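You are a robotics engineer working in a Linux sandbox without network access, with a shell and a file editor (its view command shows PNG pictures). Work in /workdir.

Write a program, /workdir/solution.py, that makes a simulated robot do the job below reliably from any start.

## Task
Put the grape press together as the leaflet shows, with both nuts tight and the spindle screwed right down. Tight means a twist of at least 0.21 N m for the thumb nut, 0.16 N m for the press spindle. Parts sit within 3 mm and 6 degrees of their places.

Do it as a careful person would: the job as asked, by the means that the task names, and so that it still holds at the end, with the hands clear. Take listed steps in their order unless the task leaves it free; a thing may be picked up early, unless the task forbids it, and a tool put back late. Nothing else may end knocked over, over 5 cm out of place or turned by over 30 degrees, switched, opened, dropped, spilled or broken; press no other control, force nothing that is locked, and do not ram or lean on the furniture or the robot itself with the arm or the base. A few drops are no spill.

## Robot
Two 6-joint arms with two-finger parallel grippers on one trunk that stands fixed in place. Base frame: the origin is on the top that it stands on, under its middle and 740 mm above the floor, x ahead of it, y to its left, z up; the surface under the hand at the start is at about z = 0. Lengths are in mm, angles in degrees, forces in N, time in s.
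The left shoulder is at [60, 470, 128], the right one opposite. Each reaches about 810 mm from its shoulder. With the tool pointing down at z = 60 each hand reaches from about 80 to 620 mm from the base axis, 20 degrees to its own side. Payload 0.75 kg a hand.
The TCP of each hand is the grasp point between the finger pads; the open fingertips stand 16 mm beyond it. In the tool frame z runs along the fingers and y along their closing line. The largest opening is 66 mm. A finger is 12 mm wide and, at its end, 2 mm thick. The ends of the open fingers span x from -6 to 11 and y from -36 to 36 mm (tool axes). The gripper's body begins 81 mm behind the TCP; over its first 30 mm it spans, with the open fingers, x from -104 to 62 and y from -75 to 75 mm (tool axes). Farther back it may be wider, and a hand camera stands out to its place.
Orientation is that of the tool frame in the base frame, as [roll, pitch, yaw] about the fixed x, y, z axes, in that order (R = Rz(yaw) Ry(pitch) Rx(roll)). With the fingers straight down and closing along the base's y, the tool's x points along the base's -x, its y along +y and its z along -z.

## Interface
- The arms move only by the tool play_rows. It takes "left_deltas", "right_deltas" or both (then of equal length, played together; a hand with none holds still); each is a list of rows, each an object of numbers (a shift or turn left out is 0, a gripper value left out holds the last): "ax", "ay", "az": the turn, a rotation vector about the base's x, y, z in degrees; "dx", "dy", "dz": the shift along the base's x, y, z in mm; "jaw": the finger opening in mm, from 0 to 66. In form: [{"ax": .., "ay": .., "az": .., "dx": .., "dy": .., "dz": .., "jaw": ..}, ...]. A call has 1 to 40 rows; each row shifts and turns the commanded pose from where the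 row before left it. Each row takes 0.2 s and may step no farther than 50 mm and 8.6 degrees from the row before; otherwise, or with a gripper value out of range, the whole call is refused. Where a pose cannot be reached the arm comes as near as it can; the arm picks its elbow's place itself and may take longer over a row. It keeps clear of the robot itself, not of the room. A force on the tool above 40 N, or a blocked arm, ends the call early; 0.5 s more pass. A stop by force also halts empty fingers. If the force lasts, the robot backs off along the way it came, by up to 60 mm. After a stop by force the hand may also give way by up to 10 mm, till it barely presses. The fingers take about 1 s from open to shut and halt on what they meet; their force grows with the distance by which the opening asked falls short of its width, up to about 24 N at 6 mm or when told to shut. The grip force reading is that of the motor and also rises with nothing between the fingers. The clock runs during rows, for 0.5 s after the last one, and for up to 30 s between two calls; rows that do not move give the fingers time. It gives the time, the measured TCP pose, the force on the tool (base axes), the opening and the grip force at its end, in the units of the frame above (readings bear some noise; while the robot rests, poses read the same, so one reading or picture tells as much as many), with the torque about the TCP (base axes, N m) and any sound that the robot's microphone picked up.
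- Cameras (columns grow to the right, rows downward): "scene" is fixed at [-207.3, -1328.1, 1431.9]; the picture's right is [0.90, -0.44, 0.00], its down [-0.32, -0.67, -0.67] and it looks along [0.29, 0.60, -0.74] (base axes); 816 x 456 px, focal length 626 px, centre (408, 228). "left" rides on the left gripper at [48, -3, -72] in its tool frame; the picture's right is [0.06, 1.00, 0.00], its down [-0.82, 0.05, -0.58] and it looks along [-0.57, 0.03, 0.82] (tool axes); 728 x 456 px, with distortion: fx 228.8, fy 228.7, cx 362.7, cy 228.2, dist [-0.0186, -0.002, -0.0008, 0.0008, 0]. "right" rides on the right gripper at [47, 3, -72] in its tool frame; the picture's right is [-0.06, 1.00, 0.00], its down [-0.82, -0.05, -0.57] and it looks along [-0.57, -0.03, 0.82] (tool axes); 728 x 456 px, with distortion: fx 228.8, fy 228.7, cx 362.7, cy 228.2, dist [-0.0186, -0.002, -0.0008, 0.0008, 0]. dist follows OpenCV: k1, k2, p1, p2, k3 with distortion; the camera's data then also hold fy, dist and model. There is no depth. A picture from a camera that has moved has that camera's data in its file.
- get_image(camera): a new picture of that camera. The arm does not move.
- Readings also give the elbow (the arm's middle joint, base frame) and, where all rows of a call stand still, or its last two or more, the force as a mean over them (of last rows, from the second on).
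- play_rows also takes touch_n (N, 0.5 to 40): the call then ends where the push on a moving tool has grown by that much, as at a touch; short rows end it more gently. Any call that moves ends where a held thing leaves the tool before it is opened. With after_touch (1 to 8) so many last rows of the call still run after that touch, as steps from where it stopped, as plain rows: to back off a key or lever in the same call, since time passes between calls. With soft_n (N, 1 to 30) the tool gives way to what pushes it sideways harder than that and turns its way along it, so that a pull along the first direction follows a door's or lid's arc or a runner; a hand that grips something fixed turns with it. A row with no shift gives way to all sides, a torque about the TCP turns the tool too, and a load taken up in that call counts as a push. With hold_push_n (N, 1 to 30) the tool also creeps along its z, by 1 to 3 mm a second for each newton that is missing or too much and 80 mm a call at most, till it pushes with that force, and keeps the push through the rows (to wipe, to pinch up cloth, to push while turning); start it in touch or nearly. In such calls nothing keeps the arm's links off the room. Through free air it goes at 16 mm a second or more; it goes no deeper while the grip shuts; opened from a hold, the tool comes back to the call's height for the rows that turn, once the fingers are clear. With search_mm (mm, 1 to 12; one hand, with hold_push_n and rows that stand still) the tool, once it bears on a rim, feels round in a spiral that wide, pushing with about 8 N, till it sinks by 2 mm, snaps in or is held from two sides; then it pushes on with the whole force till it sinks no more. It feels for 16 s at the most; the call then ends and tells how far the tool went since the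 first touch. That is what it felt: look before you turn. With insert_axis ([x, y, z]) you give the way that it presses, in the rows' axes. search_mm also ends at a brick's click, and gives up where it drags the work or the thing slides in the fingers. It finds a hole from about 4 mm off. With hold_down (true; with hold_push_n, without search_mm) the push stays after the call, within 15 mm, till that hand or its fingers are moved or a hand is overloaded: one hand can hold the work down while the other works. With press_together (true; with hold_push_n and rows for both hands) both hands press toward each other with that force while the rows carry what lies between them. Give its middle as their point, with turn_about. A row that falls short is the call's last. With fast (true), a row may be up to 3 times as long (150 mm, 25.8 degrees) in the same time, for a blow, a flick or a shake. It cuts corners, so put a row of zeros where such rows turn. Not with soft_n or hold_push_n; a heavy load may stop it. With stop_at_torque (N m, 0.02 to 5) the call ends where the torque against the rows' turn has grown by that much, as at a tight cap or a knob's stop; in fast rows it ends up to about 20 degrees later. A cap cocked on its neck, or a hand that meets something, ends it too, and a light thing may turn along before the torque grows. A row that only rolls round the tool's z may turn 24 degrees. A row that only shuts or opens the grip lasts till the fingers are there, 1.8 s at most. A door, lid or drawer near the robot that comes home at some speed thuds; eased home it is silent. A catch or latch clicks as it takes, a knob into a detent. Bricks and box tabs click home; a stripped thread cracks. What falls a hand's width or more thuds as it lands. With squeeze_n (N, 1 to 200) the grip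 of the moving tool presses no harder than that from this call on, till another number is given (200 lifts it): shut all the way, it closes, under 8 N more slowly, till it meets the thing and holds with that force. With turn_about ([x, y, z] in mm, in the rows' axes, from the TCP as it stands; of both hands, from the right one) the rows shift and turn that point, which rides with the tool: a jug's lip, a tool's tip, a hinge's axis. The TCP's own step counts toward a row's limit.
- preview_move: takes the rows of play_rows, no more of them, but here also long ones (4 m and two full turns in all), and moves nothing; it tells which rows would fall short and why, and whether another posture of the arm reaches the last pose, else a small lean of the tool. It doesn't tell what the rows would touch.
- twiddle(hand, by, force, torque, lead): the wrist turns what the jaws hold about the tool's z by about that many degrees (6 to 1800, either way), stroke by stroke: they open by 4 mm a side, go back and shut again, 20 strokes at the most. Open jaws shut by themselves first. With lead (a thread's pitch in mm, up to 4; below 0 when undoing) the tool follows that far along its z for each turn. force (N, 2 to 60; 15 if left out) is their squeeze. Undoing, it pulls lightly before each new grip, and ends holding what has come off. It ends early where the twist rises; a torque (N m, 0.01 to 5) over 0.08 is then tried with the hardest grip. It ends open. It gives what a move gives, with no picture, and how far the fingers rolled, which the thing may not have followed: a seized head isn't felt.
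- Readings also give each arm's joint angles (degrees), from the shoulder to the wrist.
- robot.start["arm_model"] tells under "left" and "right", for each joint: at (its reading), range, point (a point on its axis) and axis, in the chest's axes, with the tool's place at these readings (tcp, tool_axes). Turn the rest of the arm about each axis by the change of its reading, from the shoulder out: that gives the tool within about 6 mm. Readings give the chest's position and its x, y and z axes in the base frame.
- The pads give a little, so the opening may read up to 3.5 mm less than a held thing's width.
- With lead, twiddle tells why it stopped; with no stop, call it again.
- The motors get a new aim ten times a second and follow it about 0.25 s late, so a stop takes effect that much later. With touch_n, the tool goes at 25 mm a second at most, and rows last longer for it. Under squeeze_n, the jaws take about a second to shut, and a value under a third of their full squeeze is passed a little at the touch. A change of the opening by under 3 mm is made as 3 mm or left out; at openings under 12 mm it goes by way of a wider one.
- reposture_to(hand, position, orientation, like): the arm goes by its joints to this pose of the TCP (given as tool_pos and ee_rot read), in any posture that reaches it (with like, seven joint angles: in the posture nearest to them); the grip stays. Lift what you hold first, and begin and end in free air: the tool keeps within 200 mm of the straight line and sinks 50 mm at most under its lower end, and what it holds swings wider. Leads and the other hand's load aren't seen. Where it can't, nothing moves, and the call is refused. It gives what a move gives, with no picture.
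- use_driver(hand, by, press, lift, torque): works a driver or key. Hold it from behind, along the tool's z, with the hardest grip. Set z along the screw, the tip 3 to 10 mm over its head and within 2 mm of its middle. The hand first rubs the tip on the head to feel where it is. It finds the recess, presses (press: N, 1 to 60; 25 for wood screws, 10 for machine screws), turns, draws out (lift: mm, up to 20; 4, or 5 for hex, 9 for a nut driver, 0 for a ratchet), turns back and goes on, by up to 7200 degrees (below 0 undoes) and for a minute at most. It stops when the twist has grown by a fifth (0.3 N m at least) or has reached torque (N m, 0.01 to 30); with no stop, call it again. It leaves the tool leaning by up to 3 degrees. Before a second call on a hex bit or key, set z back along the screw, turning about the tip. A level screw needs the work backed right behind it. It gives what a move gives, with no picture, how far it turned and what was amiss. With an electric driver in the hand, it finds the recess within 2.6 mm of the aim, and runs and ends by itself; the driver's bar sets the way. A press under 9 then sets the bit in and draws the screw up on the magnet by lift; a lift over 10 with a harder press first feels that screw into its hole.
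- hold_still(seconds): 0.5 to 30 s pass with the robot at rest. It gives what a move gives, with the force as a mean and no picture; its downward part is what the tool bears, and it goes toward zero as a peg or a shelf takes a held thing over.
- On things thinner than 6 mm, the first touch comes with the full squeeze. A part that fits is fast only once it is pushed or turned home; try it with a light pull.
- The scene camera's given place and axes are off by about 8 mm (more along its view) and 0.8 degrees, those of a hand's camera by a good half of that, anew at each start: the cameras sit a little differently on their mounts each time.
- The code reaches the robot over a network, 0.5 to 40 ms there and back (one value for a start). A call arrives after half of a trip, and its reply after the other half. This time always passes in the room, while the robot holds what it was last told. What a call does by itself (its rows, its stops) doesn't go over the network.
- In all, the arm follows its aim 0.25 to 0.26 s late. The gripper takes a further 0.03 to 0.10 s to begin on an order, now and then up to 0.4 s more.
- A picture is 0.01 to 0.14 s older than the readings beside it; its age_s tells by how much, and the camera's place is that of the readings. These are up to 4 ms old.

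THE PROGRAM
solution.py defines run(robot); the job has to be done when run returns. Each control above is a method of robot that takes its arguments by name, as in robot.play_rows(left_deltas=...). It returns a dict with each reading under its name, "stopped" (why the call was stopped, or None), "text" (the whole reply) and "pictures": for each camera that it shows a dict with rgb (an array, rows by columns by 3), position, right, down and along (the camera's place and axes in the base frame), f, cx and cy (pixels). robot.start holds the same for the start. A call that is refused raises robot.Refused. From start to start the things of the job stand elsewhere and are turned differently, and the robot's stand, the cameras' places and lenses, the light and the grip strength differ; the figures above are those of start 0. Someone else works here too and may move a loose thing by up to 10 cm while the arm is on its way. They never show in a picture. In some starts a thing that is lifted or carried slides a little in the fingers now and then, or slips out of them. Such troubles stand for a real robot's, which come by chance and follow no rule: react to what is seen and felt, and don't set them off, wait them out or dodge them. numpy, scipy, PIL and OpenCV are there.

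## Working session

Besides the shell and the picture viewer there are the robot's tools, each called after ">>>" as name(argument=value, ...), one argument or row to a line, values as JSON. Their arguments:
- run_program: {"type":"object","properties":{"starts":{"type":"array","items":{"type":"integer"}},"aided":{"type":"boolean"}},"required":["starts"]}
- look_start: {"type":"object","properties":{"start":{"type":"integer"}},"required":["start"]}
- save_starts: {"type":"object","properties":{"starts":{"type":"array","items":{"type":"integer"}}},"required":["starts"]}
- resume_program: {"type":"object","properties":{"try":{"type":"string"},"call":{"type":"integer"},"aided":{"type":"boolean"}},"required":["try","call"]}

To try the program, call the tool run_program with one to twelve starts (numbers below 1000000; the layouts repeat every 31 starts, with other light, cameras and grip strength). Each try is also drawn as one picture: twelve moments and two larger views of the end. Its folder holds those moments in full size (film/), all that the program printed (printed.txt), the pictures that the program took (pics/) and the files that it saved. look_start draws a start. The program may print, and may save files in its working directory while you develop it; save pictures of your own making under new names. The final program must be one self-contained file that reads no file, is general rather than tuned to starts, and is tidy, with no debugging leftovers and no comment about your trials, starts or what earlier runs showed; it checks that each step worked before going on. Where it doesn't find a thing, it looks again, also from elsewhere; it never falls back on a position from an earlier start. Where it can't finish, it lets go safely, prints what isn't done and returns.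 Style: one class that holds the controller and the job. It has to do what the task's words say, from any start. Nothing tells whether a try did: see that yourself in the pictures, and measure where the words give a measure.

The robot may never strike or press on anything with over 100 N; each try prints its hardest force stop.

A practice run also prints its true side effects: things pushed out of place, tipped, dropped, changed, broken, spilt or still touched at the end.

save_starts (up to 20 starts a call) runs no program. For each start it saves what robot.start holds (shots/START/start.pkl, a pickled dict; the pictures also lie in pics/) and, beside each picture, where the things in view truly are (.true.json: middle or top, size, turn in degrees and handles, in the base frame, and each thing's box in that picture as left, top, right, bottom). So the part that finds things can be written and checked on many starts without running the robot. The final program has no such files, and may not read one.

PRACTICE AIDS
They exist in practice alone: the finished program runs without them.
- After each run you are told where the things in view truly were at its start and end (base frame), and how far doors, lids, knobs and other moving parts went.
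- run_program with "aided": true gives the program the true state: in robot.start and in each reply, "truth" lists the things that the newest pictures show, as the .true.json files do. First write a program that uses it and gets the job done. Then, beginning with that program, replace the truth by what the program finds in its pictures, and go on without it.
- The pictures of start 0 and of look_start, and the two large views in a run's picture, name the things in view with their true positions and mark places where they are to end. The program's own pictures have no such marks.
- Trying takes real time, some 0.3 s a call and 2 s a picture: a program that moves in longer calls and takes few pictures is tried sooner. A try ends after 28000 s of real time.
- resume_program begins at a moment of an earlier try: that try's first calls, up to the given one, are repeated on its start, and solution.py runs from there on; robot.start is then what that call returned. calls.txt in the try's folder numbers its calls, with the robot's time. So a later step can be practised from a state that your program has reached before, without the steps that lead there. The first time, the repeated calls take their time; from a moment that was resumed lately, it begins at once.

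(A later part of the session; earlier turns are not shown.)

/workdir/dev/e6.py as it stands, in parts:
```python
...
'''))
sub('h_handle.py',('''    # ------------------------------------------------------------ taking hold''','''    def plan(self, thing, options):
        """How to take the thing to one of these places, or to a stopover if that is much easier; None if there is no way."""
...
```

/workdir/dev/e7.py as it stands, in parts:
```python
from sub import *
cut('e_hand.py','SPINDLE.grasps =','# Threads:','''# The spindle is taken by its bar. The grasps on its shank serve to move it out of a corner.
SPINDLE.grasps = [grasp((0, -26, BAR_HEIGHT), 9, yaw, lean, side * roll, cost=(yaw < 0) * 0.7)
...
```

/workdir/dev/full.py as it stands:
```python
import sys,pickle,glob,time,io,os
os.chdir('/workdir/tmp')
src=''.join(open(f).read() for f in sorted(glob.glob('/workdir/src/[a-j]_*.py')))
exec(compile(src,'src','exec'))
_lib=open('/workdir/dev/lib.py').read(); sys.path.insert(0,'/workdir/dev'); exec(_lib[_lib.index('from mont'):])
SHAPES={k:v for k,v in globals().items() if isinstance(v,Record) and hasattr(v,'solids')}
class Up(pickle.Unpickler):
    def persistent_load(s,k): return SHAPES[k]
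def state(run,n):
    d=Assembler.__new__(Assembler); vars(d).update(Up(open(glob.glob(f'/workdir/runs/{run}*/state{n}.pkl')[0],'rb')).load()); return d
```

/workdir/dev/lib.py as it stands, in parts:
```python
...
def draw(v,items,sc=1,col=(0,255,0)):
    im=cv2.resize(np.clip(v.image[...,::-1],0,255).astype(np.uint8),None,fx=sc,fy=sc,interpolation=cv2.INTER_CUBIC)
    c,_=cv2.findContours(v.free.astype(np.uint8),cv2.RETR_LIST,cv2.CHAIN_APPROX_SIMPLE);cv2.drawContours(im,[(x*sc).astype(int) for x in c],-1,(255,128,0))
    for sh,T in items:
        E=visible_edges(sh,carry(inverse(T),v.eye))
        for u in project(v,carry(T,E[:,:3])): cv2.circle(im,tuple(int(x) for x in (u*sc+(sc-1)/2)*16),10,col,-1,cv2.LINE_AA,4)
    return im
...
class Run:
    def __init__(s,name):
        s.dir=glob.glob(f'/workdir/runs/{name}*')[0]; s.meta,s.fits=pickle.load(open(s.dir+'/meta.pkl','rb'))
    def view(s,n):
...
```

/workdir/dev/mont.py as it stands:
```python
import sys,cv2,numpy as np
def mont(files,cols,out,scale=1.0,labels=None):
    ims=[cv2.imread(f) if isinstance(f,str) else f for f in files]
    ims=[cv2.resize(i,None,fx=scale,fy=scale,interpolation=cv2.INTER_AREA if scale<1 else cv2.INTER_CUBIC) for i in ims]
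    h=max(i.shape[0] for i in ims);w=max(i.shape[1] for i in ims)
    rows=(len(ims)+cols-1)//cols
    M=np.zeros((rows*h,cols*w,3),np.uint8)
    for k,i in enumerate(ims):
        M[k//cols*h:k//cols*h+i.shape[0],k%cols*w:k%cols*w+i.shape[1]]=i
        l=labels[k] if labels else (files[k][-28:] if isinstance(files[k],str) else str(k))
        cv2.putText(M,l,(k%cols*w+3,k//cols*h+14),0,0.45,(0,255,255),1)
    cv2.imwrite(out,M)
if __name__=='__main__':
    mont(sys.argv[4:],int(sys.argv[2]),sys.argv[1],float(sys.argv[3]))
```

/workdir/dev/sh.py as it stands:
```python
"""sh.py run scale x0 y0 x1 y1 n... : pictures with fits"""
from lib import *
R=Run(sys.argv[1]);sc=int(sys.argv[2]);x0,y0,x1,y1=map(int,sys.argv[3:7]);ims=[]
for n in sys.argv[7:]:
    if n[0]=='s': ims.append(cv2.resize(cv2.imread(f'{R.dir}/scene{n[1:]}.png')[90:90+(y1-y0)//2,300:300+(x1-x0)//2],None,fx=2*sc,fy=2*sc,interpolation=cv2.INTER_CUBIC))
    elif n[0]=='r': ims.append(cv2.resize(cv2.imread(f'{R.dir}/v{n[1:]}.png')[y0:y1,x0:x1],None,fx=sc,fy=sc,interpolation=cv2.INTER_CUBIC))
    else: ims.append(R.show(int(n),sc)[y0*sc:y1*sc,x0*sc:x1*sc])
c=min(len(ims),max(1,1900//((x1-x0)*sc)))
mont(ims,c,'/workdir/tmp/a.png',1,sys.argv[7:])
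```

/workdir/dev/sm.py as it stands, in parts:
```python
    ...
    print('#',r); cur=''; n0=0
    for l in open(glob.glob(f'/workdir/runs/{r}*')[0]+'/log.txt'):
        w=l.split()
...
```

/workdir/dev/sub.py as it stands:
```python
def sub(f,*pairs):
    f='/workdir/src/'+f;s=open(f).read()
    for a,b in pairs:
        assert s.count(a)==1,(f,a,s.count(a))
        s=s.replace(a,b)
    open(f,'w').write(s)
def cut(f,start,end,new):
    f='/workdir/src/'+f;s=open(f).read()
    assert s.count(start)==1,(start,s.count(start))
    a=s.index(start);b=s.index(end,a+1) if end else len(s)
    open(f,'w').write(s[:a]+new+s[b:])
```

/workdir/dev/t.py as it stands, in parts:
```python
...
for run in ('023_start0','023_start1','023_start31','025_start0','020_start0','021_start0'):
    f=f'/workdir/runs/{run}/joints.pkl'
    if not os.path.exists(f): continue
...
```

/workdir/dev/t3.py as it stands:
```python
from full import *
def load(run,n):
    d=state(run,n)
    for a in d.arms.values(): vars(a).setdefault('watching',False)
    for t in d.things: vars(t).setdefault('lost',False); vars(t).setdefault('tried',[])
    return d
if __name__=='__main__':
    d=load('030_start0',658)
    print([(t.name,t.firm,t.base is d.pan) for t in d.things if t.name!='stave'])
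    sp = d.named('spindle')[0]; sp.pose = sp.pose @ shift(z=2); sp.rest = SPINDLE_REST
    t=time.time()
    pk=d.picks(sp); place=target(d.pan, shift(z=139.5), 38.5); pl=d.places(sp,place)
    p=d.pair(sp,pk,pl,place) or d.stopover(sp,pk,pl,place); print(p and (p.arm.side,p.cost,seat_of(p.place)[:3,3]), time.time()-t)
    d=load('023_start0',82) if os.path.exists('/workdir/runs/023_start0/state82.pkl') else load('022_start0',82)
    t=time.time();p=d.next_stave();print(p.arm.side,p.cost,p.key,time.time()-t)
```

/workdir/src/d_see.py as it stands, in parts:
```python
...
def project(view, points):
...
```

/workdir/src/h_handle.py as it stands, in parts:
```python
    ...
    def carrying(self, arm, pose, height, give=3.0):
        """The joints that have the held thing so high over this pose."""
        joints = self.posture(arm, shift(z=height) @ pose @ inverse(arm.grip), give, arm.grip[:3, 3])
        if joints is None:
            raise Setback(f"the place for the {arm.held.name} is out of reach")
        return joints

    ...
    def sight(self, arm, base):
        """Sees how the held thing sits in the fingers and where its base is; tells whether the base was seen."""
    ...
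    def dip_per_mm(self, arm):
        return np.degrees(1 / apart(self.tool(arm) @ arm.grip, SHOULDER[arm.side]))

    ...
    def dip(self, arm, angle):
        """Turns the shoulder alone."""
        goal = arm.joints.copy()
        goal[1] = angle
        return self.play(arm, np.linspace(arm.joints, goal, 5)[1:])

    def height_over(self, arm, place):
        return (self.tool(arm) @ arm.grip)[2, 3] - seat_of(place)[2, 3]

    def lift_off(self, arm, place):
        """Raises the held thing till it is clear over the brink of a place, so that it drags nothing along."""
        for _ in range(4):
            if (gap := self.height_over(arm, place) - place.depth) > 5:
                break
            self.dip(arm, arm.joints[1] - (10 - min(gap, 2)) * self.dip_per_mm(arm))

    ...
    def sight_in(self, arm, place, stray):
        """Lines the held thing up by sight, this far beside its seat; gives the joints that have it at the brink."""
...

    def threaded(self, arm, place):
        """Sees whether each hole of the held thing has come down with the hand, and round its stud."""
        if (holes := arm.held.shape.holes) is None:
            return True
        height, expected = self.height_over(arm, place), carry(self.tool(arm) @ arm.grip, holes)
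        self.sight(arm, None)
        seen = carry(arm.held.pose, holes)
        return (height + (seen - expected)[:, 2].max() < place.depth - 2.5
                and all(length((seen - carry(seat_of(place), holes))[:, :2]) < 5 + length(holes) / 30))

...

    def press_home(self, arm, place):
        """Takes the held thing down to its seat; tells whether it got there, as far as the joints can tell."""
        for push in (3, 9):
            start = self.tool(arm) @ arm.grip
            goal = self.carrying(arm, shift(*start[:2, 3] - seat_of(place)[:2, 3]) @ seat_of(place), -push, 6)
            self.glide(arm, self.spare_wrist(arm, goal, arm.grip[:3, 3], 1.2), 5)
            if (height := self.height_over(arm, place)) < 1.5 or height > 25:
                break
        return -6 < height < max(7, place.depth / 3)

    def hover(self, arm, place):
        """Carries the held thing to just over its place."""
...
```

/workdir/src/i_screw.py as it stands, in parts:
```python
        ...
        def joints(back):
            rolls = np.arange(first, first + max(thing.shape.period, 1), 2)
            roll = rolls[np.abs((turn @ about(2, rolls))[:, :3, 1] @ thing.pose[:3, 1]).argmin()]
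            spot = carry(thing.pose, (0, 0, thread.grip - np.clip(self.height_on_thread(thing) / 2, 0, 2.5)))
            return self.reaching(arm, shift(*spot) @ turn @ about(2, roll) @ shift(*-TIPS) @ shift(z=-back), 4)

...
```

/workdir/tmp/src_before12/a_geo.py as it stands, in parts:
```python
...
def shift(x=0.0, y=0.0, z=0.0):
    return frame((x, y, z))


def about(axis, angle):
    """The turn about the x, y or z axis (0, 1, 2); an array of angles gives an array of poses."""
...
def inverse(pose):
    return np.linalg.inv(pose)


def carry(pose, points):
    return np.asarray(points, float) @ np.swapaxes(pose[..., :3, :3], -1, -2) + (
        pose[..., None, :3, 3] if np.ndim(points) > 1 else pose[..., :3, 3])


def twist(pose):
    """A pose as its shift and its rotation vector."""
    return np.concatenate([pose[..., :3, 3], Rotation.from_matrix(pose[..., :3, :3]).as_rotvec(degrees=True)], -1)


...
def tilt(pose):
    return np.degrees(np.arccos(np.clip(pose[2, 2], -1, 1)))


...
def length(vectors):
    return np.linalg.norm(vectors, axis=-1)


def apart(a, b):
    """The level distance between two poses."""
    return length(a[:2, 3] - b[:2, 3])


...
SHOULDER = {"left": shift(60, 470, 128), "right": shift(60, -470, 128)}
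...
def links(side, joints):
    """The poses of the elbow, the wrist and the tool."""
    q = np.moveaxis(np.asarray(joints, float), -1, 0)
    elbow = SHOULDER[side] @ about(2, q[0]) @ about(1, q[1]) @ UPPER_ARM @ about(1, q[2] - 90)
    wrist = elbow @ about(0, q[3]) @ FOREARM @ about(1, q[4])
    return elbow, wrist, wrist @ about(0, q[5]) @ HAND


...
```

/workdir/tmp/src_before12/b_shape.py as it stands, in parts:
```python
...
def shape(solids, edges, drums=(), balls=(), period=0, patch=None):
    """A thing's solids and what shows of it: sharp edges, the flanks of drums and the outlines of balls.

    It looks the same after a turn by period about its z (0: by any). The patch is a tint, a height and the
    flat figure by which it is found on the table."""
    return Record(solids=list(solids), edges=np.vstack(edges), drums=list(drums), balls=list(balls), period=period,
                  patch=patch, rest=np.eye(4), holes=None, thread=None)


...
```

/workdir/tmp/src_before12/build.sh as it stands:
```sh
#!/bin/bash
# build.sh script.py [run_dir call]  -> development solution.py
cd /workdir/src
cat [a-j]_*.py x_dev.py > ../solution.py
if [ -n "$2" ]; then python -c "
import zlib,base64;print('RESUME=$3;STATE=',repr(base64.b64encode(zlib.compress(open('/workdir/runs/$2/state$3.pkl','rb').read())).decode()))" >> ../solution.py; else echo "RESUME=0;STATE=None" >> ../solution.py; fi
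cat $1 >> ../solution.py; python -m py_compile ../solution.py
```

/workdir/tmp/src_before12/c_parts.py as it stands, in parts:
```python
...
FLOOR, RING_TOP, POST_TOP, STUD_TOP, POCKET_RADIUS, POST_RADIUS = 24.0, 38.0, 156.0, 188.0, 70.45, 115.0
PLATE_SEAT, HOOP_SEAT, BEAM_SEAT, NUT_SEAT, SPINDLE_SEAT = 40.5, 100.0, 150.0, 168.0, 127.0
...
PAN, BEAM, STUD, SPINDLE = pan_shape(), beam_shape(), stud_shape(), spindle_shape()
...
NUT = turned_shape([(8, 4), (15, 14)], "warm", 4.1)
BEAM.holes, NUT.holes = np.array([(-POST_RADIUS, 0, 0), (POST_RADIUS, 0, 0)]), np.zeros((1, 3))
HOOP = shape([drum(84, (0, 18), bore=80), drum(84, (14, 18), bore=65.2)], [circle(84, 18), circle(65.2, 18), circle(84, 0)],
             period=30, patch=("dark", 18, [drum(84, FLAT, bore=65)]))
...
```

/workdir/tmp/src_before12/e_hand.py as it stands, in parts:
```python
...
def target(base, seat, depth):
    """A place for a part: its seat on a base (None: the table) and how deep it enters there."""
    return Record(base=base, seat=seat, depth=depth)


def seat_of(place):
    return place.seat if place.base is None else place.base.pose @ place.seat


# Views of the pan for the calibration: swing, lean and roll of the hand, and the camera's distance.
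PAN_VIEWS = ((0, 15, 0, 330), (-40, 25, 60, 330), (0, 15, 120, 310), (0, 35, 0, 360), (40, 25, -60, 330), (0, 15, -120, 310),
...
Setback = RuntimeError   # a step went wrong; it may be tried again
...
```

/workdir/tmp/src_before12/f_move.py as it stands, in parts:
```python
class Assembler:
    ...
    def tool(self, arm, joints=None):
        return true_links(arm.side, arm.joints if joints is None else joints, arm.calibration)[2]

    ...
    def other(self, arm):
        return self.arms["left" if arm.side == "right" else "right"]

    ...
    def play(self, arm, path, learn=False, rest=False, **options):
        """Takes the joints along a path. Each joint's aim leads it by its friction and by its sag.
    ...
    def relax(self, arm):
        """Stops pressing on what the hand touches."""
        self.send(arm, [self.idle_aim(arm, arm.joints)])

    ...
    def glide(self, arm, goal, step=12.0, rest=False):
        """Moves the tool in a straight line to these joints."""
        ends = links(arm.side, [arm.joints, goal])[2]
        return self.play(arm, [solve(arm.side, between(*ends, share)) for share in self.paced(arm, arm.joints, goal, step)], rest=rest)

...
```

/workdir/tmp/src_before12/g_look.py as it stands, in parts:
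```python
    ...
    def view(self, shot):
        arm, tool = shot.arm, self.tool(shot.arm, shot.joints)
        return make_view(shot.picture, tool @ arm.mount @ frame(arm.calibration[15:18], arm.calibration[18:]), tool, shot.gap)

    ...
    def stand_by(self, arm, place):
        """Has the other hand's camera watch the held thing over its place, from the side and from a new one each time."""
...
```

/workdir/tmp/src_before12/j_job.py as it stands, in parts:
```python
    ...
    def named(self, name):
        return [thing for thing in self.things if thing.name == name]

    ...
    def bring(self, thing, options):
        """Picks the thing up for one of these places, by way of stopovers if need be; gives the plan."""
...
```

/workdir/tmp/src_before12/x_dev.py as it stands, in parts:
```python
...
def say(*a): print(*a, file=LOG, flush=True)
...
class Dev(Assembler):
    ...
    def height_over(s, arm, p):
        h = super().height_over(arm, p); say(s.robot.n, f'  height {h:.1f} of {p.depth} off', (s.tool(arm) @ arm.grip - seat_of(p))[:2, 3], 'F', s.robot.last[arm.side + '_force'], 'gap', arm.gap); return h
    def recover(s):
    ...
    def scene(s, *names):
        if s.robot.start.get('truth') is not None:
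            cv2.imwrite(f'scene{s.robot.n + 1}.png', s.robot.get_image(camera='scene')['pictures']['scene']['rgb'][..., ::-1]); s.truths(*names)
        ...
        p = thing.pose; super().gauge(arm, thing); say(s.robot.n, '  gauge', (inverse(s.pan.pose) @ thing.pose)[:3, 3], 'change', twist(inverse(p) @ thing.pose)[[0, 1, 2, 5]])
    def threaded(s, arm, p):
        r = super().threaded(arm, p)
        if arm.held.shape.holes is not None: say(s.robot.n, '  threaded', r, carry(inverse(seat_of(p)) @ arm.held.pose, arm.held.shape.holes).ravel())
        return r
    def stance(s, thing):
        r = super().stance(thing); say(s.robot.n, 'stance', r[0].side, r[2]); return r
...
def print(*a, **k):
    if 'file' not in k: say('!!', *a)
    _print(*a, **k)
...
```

```bash
cd /workdir/dev; sed -i "s#glob.glob(f'/workdir/runs/{r}\*')\[0\]#sorted(glob.glob(f'/workdir/runs/{r}*'))[0]#" sm.py; sed -i "s#glob.glob(f'/workdir/runs/{name}\*')\[0\]#sorted(glob.glob(f'/workdir/runs/{name}*'))[0]#" lib.py; sed -i "s#glob.glob(f'/workdir/runs/{run}\*/state{n}.pkl')\[0\]#sorted(glob.glob(f'/workdir/runs/{run}*/state{n}.pkl'))[0]#" full.py; python sm.py 044_start1 | awk 'NR==1 || !/ stave /' | cut -c1-330 | grep -v "drain\|stock\|hoop"; ./lg 044_start13 'pick beam' 150 | grep -v "truth" | sed -n '22,62p' | cut -c1-150
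```

```text
# 044_start1
 615 + 34 pressing t=956 cpu=187  [press r w34 t0 c0.0] 24.1 41.1 blind L3 74.6 71.3 14.5 4.0
 673 + 58 beam   t=1035 cpu=193  [beam l w32 t10 c5.5] 21.2 37.3 0.8 [beam r w32 t0 c2.2] 19.5 36.2 L1 38.4 29.5 29.5 L3 L0 33.3 33.3 1.1
 702 + 29 thumb  t=1070 cpu=198  [thumb l w30 t20 c2.2] 21.3 24.7 L5 2.0 2.0 -1.6
 812 +110 thumb  t=1353 cpu=211  stance right 14 g174.9 g172.4 g171. g169.3 g167.9 stop g166.2 !!the fingers did not get round the thumb nut. stance right 14 g166.9 g166.9 tw0.35 tw0.40 g166.9 tw0.06 tw0.33 tw0.46
 882 + 70 thumb  t=1455 cpu=223  [thumb l w30 t42 c8.0] 20.0 0.0 [thumb r w30 t0 c2.6] 19.4 <846 the held thing left the tool; the comma> !!the arm was stopped on its way. [thumb r w30 t11 c2.7] 19.1 36.3 L3 4.2 4.2 -1.0
 930 + 48 thumb  t=1632 cpu=231  stance right 0 g175.4 g173.8 g172.3 g170.8 g169.2 stop g167. tw0.27 tw0.40
 969 + 39 spindle t=1715 cpu=266  [spind r w9 t1 c2.6] 21.7 37.2 blind L5 L2 36.2 32.0 -1.0
1034 + 65 spindle t=1947 cpu=280  stance right 0 g138.1 g136.9 g134.4 g132. g129.3 stop g128.1 tw0.31 tw0.33
1039 +  5 end    t=1952 cpu=280 
645   height 38.5 of 38.0 off [ 1.3 -1.6] F [-6.8, 9.7, 3.5] gap 32.0
646   height 42.5 of 38.0 off [ 0.8 -0. ] F [10.3, -12.6, -1.6] gap 32.0
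647   height 47.8 of 38.0 off [0.9 0.1] F [8.8, -12, -0.8] gap 32.0
649   sight True grip change [ 0.  0.  0. -0. -0. -0.] on base [ -0.2   0.9 197.6   0.5  -0.3   1. ] tilt 0.5
651   line_up 2 calls; miss [-0.5  0.1 -0.8] ang [-0.1 -0.7 -0.1] 
652   height 26.0 of 38.0 off [-0.8 -0. ] F [-3.1, 6, 1.2] gap 32.0
652   height 26.0 of 38.0 off [-0.8 -0. ] F [-3.1, 6, 1.2] gap 32.0
653   sight True grip change [0.2 0.1 0.1 1.3 0.5 1.5] on base  tilt 1.9
653   threaded True [-115.1    3.8   29.1  114.7   -5.4   22.5]
654   height 25.3 of 38.0 off [-2.  -0.7] F [7.3, -7.6, 12.7] gap 32.0
657   sight True grip change [-0. -0. -0. -0. -0. -0.] on base [  1.9  -3.6 180.    0.6   2.8   2.9] tilt 2.9
660 play_rows stopped in row 1 (left hand): the force on the tool passed its limit at 40 N (the readings | stops so far: 1, the hardest at 40 N stoppe
665 play_rows stopped in row 1 (left hand): the force on the tool passed its limit at 40 N (the readings | stops so far: 2, the hardest at 40 N stoppe
668 play_rows stopped in row 1 (left hand): the force on the tool passed its limit at 40 N (the readings | stops so far: 3, the hardest at 40 N stoppe
669 play_rows stopped in row 2 (left hand): the force on the tool passed its limit at 40 N (the readings | stops so far: 4, the hardest at 40 N stoppe
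669   line_up 12 calls; miss [-3.1 -2.8 -3. ] ang [-1.   1.8  1.9] 
671   sight True grip change [-0. -0.  0.  0. -0.  0.] on base [  1.1  -4.3 180.1  -1.2   3.8   1.5] tilt 4.3
672 play_rows stopped in row 2 (left hand): the force on the tool passed its limit at 40 N (the readings | stops so far: 5, the hardest at 40 N stoppe
674 play_rows stopped in row 1 (left hand): the force on the tool passed its limit at 40 N (the readings | stops so far: 6, the hardest at 40 N stoppe
675 play_rows stopped in row 2 (left hand): the force on the tool passed its limit at 40 N (the readings | stops so far: 7, the hardest at 40 N stoppe
676 play_rows stopped in row 2 (left hand): the force on the tool passed its limit at 40 N (the readings | stops so far: 8, the hardest at 40 N stoppe
677 play_rows stopped in row 2 (left hand): the force on the tool passed its limit at 40 N (the readings | stops so far: 9, the hardest at 40 N stoppe
679 play_rows stopped in row 1 (left hand): the force on the tool passed its limit at 40 N (the readings | stops so far: 10, the hardest at 40 N stopp
681 play_rows stopped in row 1 (left hand): the force on the tool passed its limit at 40 N (the readings | stops so far: 11, the hardest at 40 N stopp
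682 play_rows stopped in row 2 (left hand): the force on the tool passed its limit at 40 N (the readings | stops so far: 12, the hardest at 40 N stopp
683   line_up 12 calls; miss [-3.3 -2.2  1.5] ang [-0.2  3.7  2.4] 
685   sight True grip change [ 0. -0.  0.  0. -0. -0.] on base [  0.4  -3.7 178.   -4.6   5.6   0.9] tilt 7.5
686 play_rows stopped in row 1 (left hand): the force on the tool passed its limit at 40 N (the readings | stops so far: 13, the hardest at 40 N stopp
687 play_rows stopped in row 2 (left hand): the force on the tool passed its limit at 40 N (the readings | stops so far: 14, the hardest at 40 N stopp
688 play_rows stopped in row 2 (left hand): the force on the tool passed its limit at 40 N (the readings | stops so far: 15, the hardest at 40 N stopp
697 play_rows stopped in row 1 (left hand): the force on the tool passed its limit at 40 N (the readings | stops so far: 16, the hardest at 40 N stopp
697   line_up 12 calls; miss [-1.7 -2.2  0.3] ang [ 0.4  1.4 -0.2] 
698   height 28.1 of 38.0 off [-1.9 -1.4] F [13, -19.6, -10.4] gap 32.0
698   height 28.1 of 38.0 off [-1.9 -1.4] F [13, -19.6, -10.4] gap 32.0
699   sight True grip change [ 0. -0.  0.  0. -0. -0.] on base  tilt 1.9
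699   threaded True [-113.7   -2.    29.   116.3   -2.    27.2]
700   height 27.8 of 38.0 off [-3.9 -1.9] F [13, -19.5, 2.1] gap 32.0
703   sight True grip change [ 0.  0.  0.  0. -0.  0.] on base [ -0.2   2.7 179.2   0.    6.8  -1.2] tilt 6.5
705 play_rows stopped in row 1 (left hand): the force on the tool passed its limit at 40 N (the readings | stops so far: 17, the hardest at 40 N stopp
706 play_rows stopped in row 2 (left hand): the force on the tool passed its limit at 40 N (the readings | stops so far: 18, the hardest at 40 N stopp
715   line_up 12 calls; miss [-0.5 -0.7  0.7] ang [-0.   0.4  0.6] 
```

```bash
cd /workdir/dev; ./lg 044_start4 'pick thumb' 150 | grep -v "height" | head -36 | cut -c1-150
```

```text
971 pick thumb nut left at [268.8 405.7  -1.3] w 30 tilt 1 cost 0.4 to [282.9  30.2 175.7]
982   gap 27.1
984   sight True grip change [-0.7  0.4  0.4 -0.1 -0.8  0. ] on base [-113.8   -0.6  204.    -0.5    0.4   -0.3] tilt 0.4
986   sight True grip change [-0.7  0.3  0.3  0.1 -1.1  0. ] on base [-107.9  -10.8  206.9    0.1    0.2   -0.2] tilt 0.1
991   line_up 4 calls; miss [-0.1  0.5 -0.8] ang [-0.6 -0.3 -0.3] 
996   sight True grip change [-1.   0.3 -2.1  0.2 -2.6  0. ] on base [-107.6  -12.   209.2   -1.4   -0.4    0.2] tilt 1.4
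1000   line_up 3 calls; miss [ 0.2  0.3 -0.4] ang [-0.5 -0.5  0.1] 
1007   sight True grip change [ 0. -0. -0. -0.  0. -0.] on base [-106.1  -12.9  209.8   -1.3   -0.8   -0.8] tilt 1.7
1011   line_up 3 calls; miss [ 0.1 -0.2  0.4] ang [-0.7 -0.2  0. ] 
1017   sight True grip change [-0. -0.  0. -0.  0.  0.] on base [-106.   -13.9  209.6   -3.7   -1.8    0.9] tilt 4.2
1021   line_up 3 calls; miss [-0.3 -0.2  0.2] ang [-0.6 -0.5 -0.5] 
1025   sight True grip change [-0. -0.  0. -0.  0. -0.] on base [-105.6  -15.1  208.6   -4.6   -4.     0.3] tilt 6.3
1029   line_up 3 calls; miss [-0.2  0.5 -1. ] ang [-0.6 -0.3 -0.4] 
1035   sight True grip change [ 0. -0. -0.  0.  0. -0.] on base [-103.2  -16.8  207.8  -13.4  -11.1   -0.2] tilt 17.5
!! Setback: the place for the thumb nut is out of reach.
1035 RECOVER
== trouble call 1035 t=1616 cpu=499
!! Setback: there is no place to put the thumb nut down.
1036 RECOVER
== trouble call 1036 t=1616 cpu=499
!! Setback: there is no place to put the thumb nut down.
1037 RECOVER
== trouble call 1037 t=1616 cpu=500
!! Setback: there is no place to put the thumb nut down.
1038 RECOVER
== trouble call 1038 t=1616 cpu=501
!! Setback: there is no place to put the thumb nut down.
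1039 RECOVER
== trouble call 1039 t=1616 cpu=501
!! Setback: there is no place to put the thumb nut down.
1040 RECOVER
== trouble call 1040 t=1616 cpu=502
!! Setback: there is no place to put the thumb nut down.
1041 RECOVER
== trouble call 1041 t=1616 cpu=503
!! Setback: there is no place to put the thumb nut down.
```

```bash
cd /workdir/dev; cat > t43.py <<'EOF'
from t3 import *
R=Run('044_start4')
ims=[]
for n in (986,995,996,1006,1007,1016,1017,1034,1035):
    if n not in R.meta or 'camera' not in R.meta[n]: continue
    v=R.view(n); fs=[f for f in R.fits if f[0]==n and f[2] in('NUT',)]
    if not fs: continue
    f=max(fs,key=lambda f:f[5]); st=[f for f in R.fits if f[0]==n and f[2]=='STUD']
    c=project(v,carry(f[4],(0,0,0))).astype(int)
    far=length(v.eye-f[4][:3,3])>150; sc=4 if far else 2; h=36 if far else 72
    im=draw(v,[(NUT,f[4])]+[(STUD,s[4]) for s in st],sc)
    x0=max(0,c[0]-h);y0=max(0,c[1]-h)
    ims.append(im[sc*y0:sc*(y0+2*h),sc*x0:sc*(x0+2*h)])
    print(n,R.meta[n]['side'],f'{f[5]:.2f}',f[4][:3,3],f'tilt {tilt(f[4]):.1f}',[f'{s[5]:.2f}' for s in st],[(o['name'][:9],o.get('centre')) for o in R.meta[n]['truth'] if 'nut' in o['name']][:1])
mont(ims,5,'/workdir/tmp/a.png',1)
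EOF
python t43.py
```

```text
986 left 0.74 [286.01  17.57 207.37] tilt 0.1 ['0.58'] []
996 left 0.74 [286.21  16.34 209.78] tilt 1.4 ['0.58'] []
1006 left 0.70 [287.27  15.85 208.62] tilt 2.0 ['0.56'] []
1007 right 0.69 [283.24  16.59 210.97] tilt 2.4 ['0.68'] []
1016 left 0.64 [286.65  15.32 208.37] tilt 4.2 ['0.65'] []
1017 right 0.73 [284.57  17.76 209.71] tilt 5.3 ['0.70'] []
1034 left 0.72 [288.82  10.72 206.88] tilt 17.3 ['0.60'] []
1035 right 0.55 [289.93  12.31 210.42] tilt 13.7 ['0.66'] []
```

View /workdir/tmp/a.png

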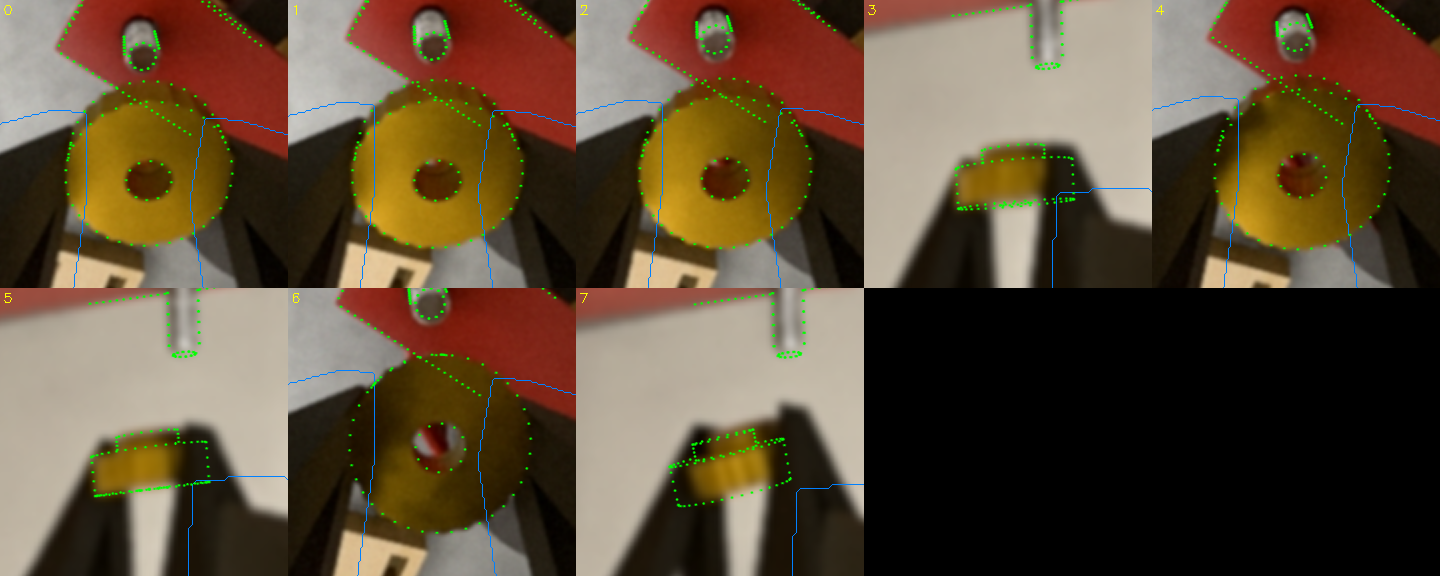

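```bash
cd /workdir; grep -l "search_mm" runs/*/calls.txt | head; cd dev; cat > t44.py <<'EOF'
from t3 import *
rows=[]
for run in ['044_start4','044_start5','044_start0','044_start13','044_start2','044_start10']:
    J=pickle.load(open(f'/workdir/runs/{run}/joints.pkl','rb'))
    for a,b in zip(J,J[1:]):
        da=b['a']-a['a']; dq=b['q']-a['q']
        if a['side']==b['side'] and b['n']==a['n']+1 and b['held'] and da[1]>0.2 and np.abs(np.delete(da,1)).max()<0.05 and abs(dq[1])<0.1:
            T=links(b['side'],b['q'])[2]; r=apart(T,SHOULDER[b['side']])
            lever=T[:3,3]-SHOULDER[b['side']][:3,3]; ax=about(2,b['q'][0])[:3,1]
            tau=(np.cross(lever/1000,np.subtract(b['F'],a['F']))+np.subtract(b['T'],a['T']))@ax
            rows.append((r,da[1]-dq[1],tau,tau/np.radians(da[1]-dq[1])))
rows=np.array(rows); print(len(rows),np.median(rows,0),np.percentile(rows[:,3],[10,50,90]))
# all joints: regress torque on aim-q
for run in ['044_start4','044_start5']:
    J=pickle.load(open(f'/workdir/runs/{run}/joints.pkl','rb')); X=[];Y=[]
    for j in J:
        if not j['ok'] or j['side']!='left': continue
        q=j['q']; T=links('left',q+0.01*np.eye(7,6,-1))[2]
        Jm=np.array([np.r_[(t[:3,3]-T[0][:3,3])/1000,np.radians(twist(t@inverse(T[0]))[3:])]/np.radians(0.01) for t in T[1:]])
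        X.append(j['a']-q);Y.append(Jm@np.r_[j['F'],j['T']])
    X=np.array(X);Y=np.array(Y)
    print(run,[f'{np.polyfit(np.radians(X[:,k]),Y[:,k],1)[0]:.0f} (r {np.corrcoef(X[:,k],Y[:,k])[0,1]:.2f})' for k in range(6)])
EOF
python t44.py
```

```text
32 [ 531.77    0.52   -2.52 -315.27] [-472.34 -315.27  -33.74]
044_start4 ['-30 (r -0.12)', '-39 (r -0.39)', '-246 (r -0.74)', '-26 (r -0.51)', '136 (r 0.29)', '-1 (r -0.14)']
044_start5 ['-36 (r -0.24)', '-68 (r -0.62)', '-112 (r -0.43)', '-22 (r -0.40)', '28 (r 0.09)', '-7 (r -0.64)']
```

```bash
cd /workdir/dev; cat > t45.py <<'EOF'
from t3 import *
R=Run('044_start13')
for n in sorted(R.meta):
    if 630<n<730 and R.meta[n]['truth']:
        T={o['name']:o for o in R.meta[n]['truth']}
        b=T.get('press crossbar'); p=T.get('grape press pan')
        if b and p: print(n,R.meta[n]['side'],{k:v for k,v in b.items() if k not in('box','size','name')},p['centre'],p.get('turn',p.get('yaw')))
EOF
python t45.py | cut -c1-200 | awk 'NR%2==1' | head -14; python sh.py 044_start13 1 130 0 600 330 r653 r656 r657
```

```text
(no output)
```

View /workdir/tmp/a.png

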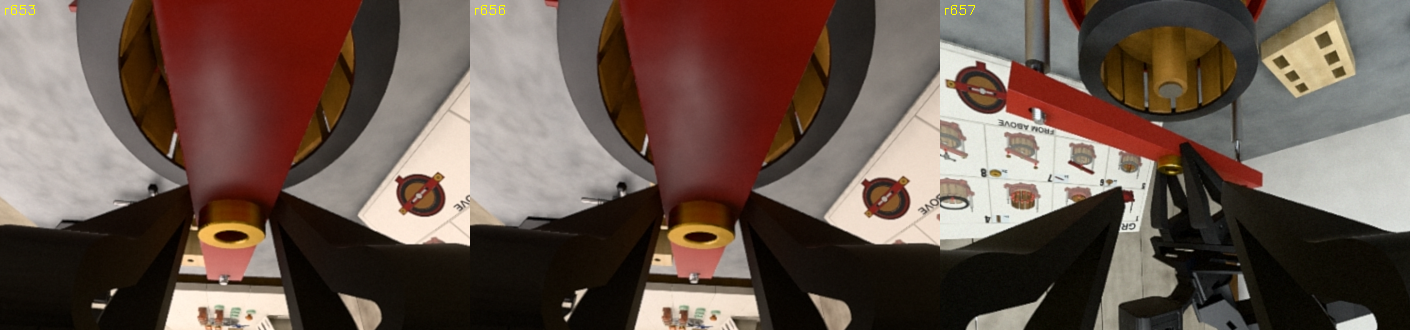

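```bash
cd /workdir/dev; python - <<'EOF'
from sub import *
cut('h_handle.py','''    def threaded(self, arm, place):''','''    def press_home(''','''    def rub(self, arm, place, strokes):
        """Rubs the held thing lightly on what stops it; tells whether it sank.

        Each stroke ends so many mm aside and ahead, and with the wrist rolled so far."""
        height, scale = self.height_over(arm, place), self.dip_per_mm(arm)
        start, ends = arm.joints + (0, 5 * scale, 0, 0, 0, 0), np.zeros(6)
        for aside, ahead, roll in strokes:
            before, ends = ends, np.array([aside * scale, 0, 0, 0, ahead * 0.28, roll])
            self.play(arm, start + np.linspace(before, ends, 7)[1:])
            if sank := self.height_over(arm, place) < height - 2.5:
                break
        self.relax(arm)
        return sank

    def slip_over(self, arm, place):
        """Works a nut or the beam down over the studs' ends; tells whether it is on.

        The beam may go over one stud first, and then swings about that till it finds the other."""
        on = place.depth - (21 if arm.held.shape is BEAM else 4.5)
        for _ in range(6):
            if (height := self.height_over(arm, place)) < on:
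                break
            self.dip(arm, arm.joints[1] + 6 * self.dip_per_mm(arm))
            if self.height_over(arm, place) > height - 2 and not self.rub(arm, place, SWINGS if height < place.depth - 5 else RASTER):
                return False
        if arm.held.shape is NUT:   # it may only have slid up in the fingers
            self.sight(arm, None)
        return self.height_over(arm, place) < on + 2 and apart(self.tool(arm) @ arm.grip, seat_of(place)) < 7

    def enter(self, arm, place):
        """Lines the held thing up over its seat and dips it, again and again, until it goes in."""
        bored = arm.held.shape is NUT or arm.held.shape is BEAM
        for attempt in range(8 if bored else 14):
            if attempt % 4 == 2 and (attempt > 2 or not self.other(arm).watching):
                self.stand_by(arm, place)
            if not bored or self.height_over(arm, place) > place.depth - 2:
                goal = self.sight_in(arm, place, self.random.normal(size=2) * np.clip(0.3 * (attempt - 1), 0, 1.5))
                for push in (6,) if bored else (7, 12):
                    self.dip(arm, goal[1] + push * self.dip_per_mm(arm))
                    if entered := self.height_over(arm, place) < place.depth - 4.5:
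                        break
            if self.slip_over(arm, place) if bored else entered:
                if self.press_home(arm, place):
                    return
                self.glide(arm, self.carrying(arm, seat_of(place), place.depth + 10, 5), 9)
            self.lift_off(arm, place)
        raise Setback(f"the {arm.held.name} does not go in")

''')
sub('e_hand.py',('''# Views of the pan for''','''# Strokes by which a hole is felt for, and by which the beam swings about one stud. The arm is soft, and goes less far.
RASTER = [(6.5 * (-1) ** k, ahead, 0) for k, ahead in enumerate((0, 0.7, 2, 3.5, 0.7, -0.7, -2, -3.5))]
SWINGS = [(0, 0, roll) for roll in (3, -3, 6, -6, 9, -9, 12, -12)]
# Views of the pan for'''))
sub('c_parts.py',('''BEAM.holes, NUT.holes = np.array([(-POST_RADIUS, 0, 0), (POST_RADIUS, 0, 0)]), np.zeros((1, 3))
''',''))
sub('b_shape.py',('holes=None, ',''))
cut('x_dev.py','''    def threaded(s, arm, p):''','''    def stance(''','''    def rub(s, arm, p, strokes):
        say(s.robot.n, '  rub', 'swing' if strokes is SWINGS else 'raster'); q = arm.joints; r = super().rub(arm, p, strokes); say(s.robot.n, '  rubbed', r, arm.joints - q); return r
''')
sub('x_dev.py',("s.robot.last[arm.side + '_force'], 'gap', arm.gap); return h","s.robot.last[arm.side + '_force'], 'gap', arm.gap, 'q', arm.joints[[0, 4, 5]]); return h"))
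EOF
cat > ../src/s4.py <<'EOF'
def script(d):
    CUR.n = 1
    rnd = np.random.default_rng(5)
    plan = d.bring(d.named('beam')[0], [target(d.pan, shift(z=BEAM_SEAT), STUD_TOP - BEAM_SEAT)]); arm = plan.arm; seat = plan.place.seat
    d.hover(arm, plan.place)
    for k in range(6):
        e = rnd.normal(size=3) * (1.2, 1.2, 0.6)
        say('TRIAL', k, e)
        place = target(d.pan, seat @ shift(*e[:2]) @ about(2, e[2]), plan.place.depth)
        try: d.enter(arm, place); say('RESULT in')
        except Setback as x: say('RESULT', x)
        d.scene('pan', 'bar')
        start = d.tool(arm) @ arm.grip
        d.glide(arm, d.carrying(arm, shift(*start[:2, 3] - seat_of(place)[:2, 3]) @ seat_of(place), place.depth + 14, 6), 6); d.lift_off(arm, place)
EOF
cd ../src; grep -n "holes" *.py | cut -c1-120; ./build.sh s4.py 044_start4 661; sed -n '661,662p' ../runs/044_start4/calls.txt | cut -c1-150; grep -n "^== pressing" ../runs/044_start4/log.txt
```

```text
d_see.py:308:    return seen, np.linalg.cholesky(np.linalg.inv(doubt)).T
g_look.py:207:        holes = self.vacant(thing, self.slots() + self.pockets()) if thing.shape is STAVE else []
g_look.py:208:        guesses = [seat for seat in map(seat_of, holes) if apart(seat, thing.pose) < 50]
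j_job.py:209:    def fit_screw(self, name, holes, top):
j_job.py:215:        options = [target(self.pan, shift(x, 0, start) @ about(2, yaw), top - start) for x, yaw in product(
661 1038.3 s get_image
662 1043.7 s play_rows
893:== pressing plate call 661 t=1038 cpu=254
```

>>> resume_program(
  try="044_start4",
  call=661,
  aided=true,
)

```text
start 4: the program ran to its end; ended at 1602 s after 383 calls; force stops 1, the hardest at 40 N; side effects: gp beam is still touched; picture: runs/045_start4/film.png
truly, at the start (base frame, mm): grape press pan middle [389.0, -6.0, 94.0], turned -11.0 degrees; drain board middle [549.0, -232.0, 17.0], turned -100.0 degrees; oak stave middle [278.0, 266.0, 51.0], turned -90.0 degrees; oak stave middle [278.0, 220.0, 51.0], turned -90.0 degrees; oak stave middle [278.0, 174.0, 51.0], turned -90.0 degrees; oak stave middle [332.0, 266.0, 51.0], turned -90.0 degrees; oak stave middle [332.0, 220.0, 51.0], turned -90.0 degrees; oak stave middle [332.0, 174.0, 51.0], turned -90.0 degrees; oak stave middle [301.0, -194.0, 51.0], turned -87.0 degrees; oak stave middle [303.0, -240.0, 51.0], turned -87.0 degrees; oak stave middle [306.0, -286.0, 51.0], turned -87.0 degrees; oak stave middle [355.0, -191.0, 51.0], turned -87.0 degrees; oak stave middle [357.0, -237.0, 51.0], turned -87.0 degrees; oak stave middle [360.0, -283.0, 51.0], turned -87.0 degrees; basket hoop middle [464.0, 243.0, 9.0], turned -81.0 degrees; pressing plate middle [549.0, -417.0, 43.0], turned -111.0 degrees
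truly, at the end (base frame, mm): grape press pan middle [389.0, -6.0, 94.0], turned -11.0 degrees; oak stave middle [369.0, 72.0, 69.0], turned 19.0 degrees; oak stave middle [437.0, 59.0, 69.0], turned -41.0 degrees; oak stave middle [457.0, 28.0, 69.0], turned -70.0 degrees; oak stave middle [323.0, 18.0, 69.0], turned 79.0 degrees; oak stave middle [405.0, 74.0, 69.0], turned -11.0 degrees; oak stave middle [339.0, 51.0, 69.0], turned -131.0 degrees; oak stave middle [461.0, -8.0, 69.0], turned 79.0 degrees; oak stave middle [325.0, -18.0, 69.0], turned -71.0 degrees; oak stave middle [379.0, -63.0, 69.0], turned 170.0 degrees; oak stave middle [444.0, -41.0, 69.0], turned -132.0 degrees; oak stave middle [414.0, -61.0, 69.0], turned -159.0 degrees; oak stave middle [346.0, -48.0, 69.0], turned 140.0 degrees; basket hoop middle [393.0, 6.0, 109.0], turned -58.0 degrees; pressing plate middle [392.0, 7.0, 83.0], turned -73.0 degrees; press crossbar middle [390.0, 3.0, 188.0], turned -12.0 degrees
```

```bash
cd /workdir/dev; cat > rb.py <<'EOF'
"""rb.py run : trials of enter"""
import sys,glob,re
cur=''
for l in open(sorted(glob.glob(f'/workdir/runs/{sys.argv[1]}*'))[0]+'/log.txt'):
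    w=l.split()
    if not w: continue
    if w[0]=='TRIAL': print(cur); cur=l.strip()
    elif w[0]=='RESULT': cur+=' => '+' '.join(w[1:])
    elif len(w)>2 and w[1]=='height':
        if not cur.endswith(' '+w[2]): cur+=' '+w[2]
    elif len(w)>2 and w[1]=='rub': cur+=f' [{w[0]}{w[2][0]}'
    elif len(w)>2 and w[1]=='rubbed': cur+=']'
    elif len(w)>2 and w[1]=='line_up': cur+=f' L{w[2]}'
    elif 'stopped' in l and l[0].isdigit(): cur+=f' <{w[0]} STOP>'
    elif l.startswith('!!'): cur+=' '+l.strip()[:80]
print(cur)
EOF
python rb.py 045_start4 | cut -c1-900
```

```text
 21.7 39.4
TRIAL 0 [-1.  -1.6 -0.1] 42.7 L2 39.4 39.3 [684r 39.3 39.2 37.3 29.4] 30.9 27.0 26.4 [692s 26.4 26.2 25.6 25.1 24.8 24.0 23.6] 22.4 14.0 -0.3 => in 49.0
TRIAL 1 [0.5 1.4 0.1] 49.0 L2 39.6 [710r 39.6 39.7 39.6 39.7 39.4 39.3 39.2] 39.1 45.2 L1 39.1 39.0 [724r 39.0 39.2 39.1 39.3 39.0 36.8] 35.6 47.2 49.1 L1 L3 38.3 [745r 38.3 38.5 38.6 38.1 34.0] 34.0 28.0 23.6 15.4 0.6 => in 51.8
TRIAL 2 [-0.7 -0.9  0.4] 51.8 L3 25.9 17.0 1.1 => in 50.0
TRIAL 3 [ 2.   0.3 -0.7] 50.0 L1 L3 38.5 [777r 38.5 38.4 38.3 38.5 38.7 38.4 38.3 38.4 38.3] 38.4 44.6 L3 L2 38.3 38.4 [798r 38.4 38.6 38.5 38.2 38.4 38.5 38.4 37.9] 37.9 48.2 L3 L1 38.7 38.8 [818r 38.8 38.7 38.6 38.5 38.4] 38.4 43.8 L5 L2 38.7 [841r 38.7 38.6 38.5 38.6 38.8 38.6 38.4] 38.5 46.0 L7 L2 39.0 [866r 39.0 38.9 39.0 39.1 39.2 38.9 39.1] 39.0 44.4 L2 L4 38.8 [888r 38.8 39.1 38.7 38.6 38.7 38.9 38.5] 38.5 45.2 47.4 L2 L1 L2 38.3 [912r 38.3 38.4 38.3 38.0 37.9 38.0 37.8] 37.8 44.5 L1 L3 39.2 [932r 39.2 32.1] 32.0 26.0 25.9 [938s 25.9 17.9] 16.3 1.6 1.5 => in 45.0
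TRIAL 4 [-1.1  1.9  0.1] 45.1 L1 29.8 23.0 14.3 1.1 => in 47.3
TRIAL 5 [-2.1 -0.1 -0.7] 47.3 L4 34.0 29.6 25.7 [964s 25.7 25.6 25.3 24.9 24.7 23.9 23.0] 23.1 23.0 [972s 23.0 22.8 21.6 21.2 21.1 21.4 20.2] 20.3 20.2 [980s 20.2 20.3 19.8 19.1 18.4 18.6 16.8] 16.9 16.8 16.4 28.6 32.0 32.3 31.8 32.5 30.8 [996s 30.8 30.6 30.2 29.4 28.6 28.0] 28.1 28.0 [1003s 28.0 27.9 27.4 27.2 26.5 25.5] 25.6 25.4 [1011s 25.4 25.3 25.1 24.5 23.8 23.1 22.2] 22.2 22.1 [1020s 22.1 22.0 22.3 21.1 20.4 20.5 19.4] 19.4 19.3 [1028s 19.3 19.2 19.0 18.7 18.2 17.1 17.3 16.8] 16.8 16.4 9.7 => in <1040 STOP> 10.6 <1041 STOP> 10.5 <1042 STOP> 10.6 11.9 <1044 STOP>
```

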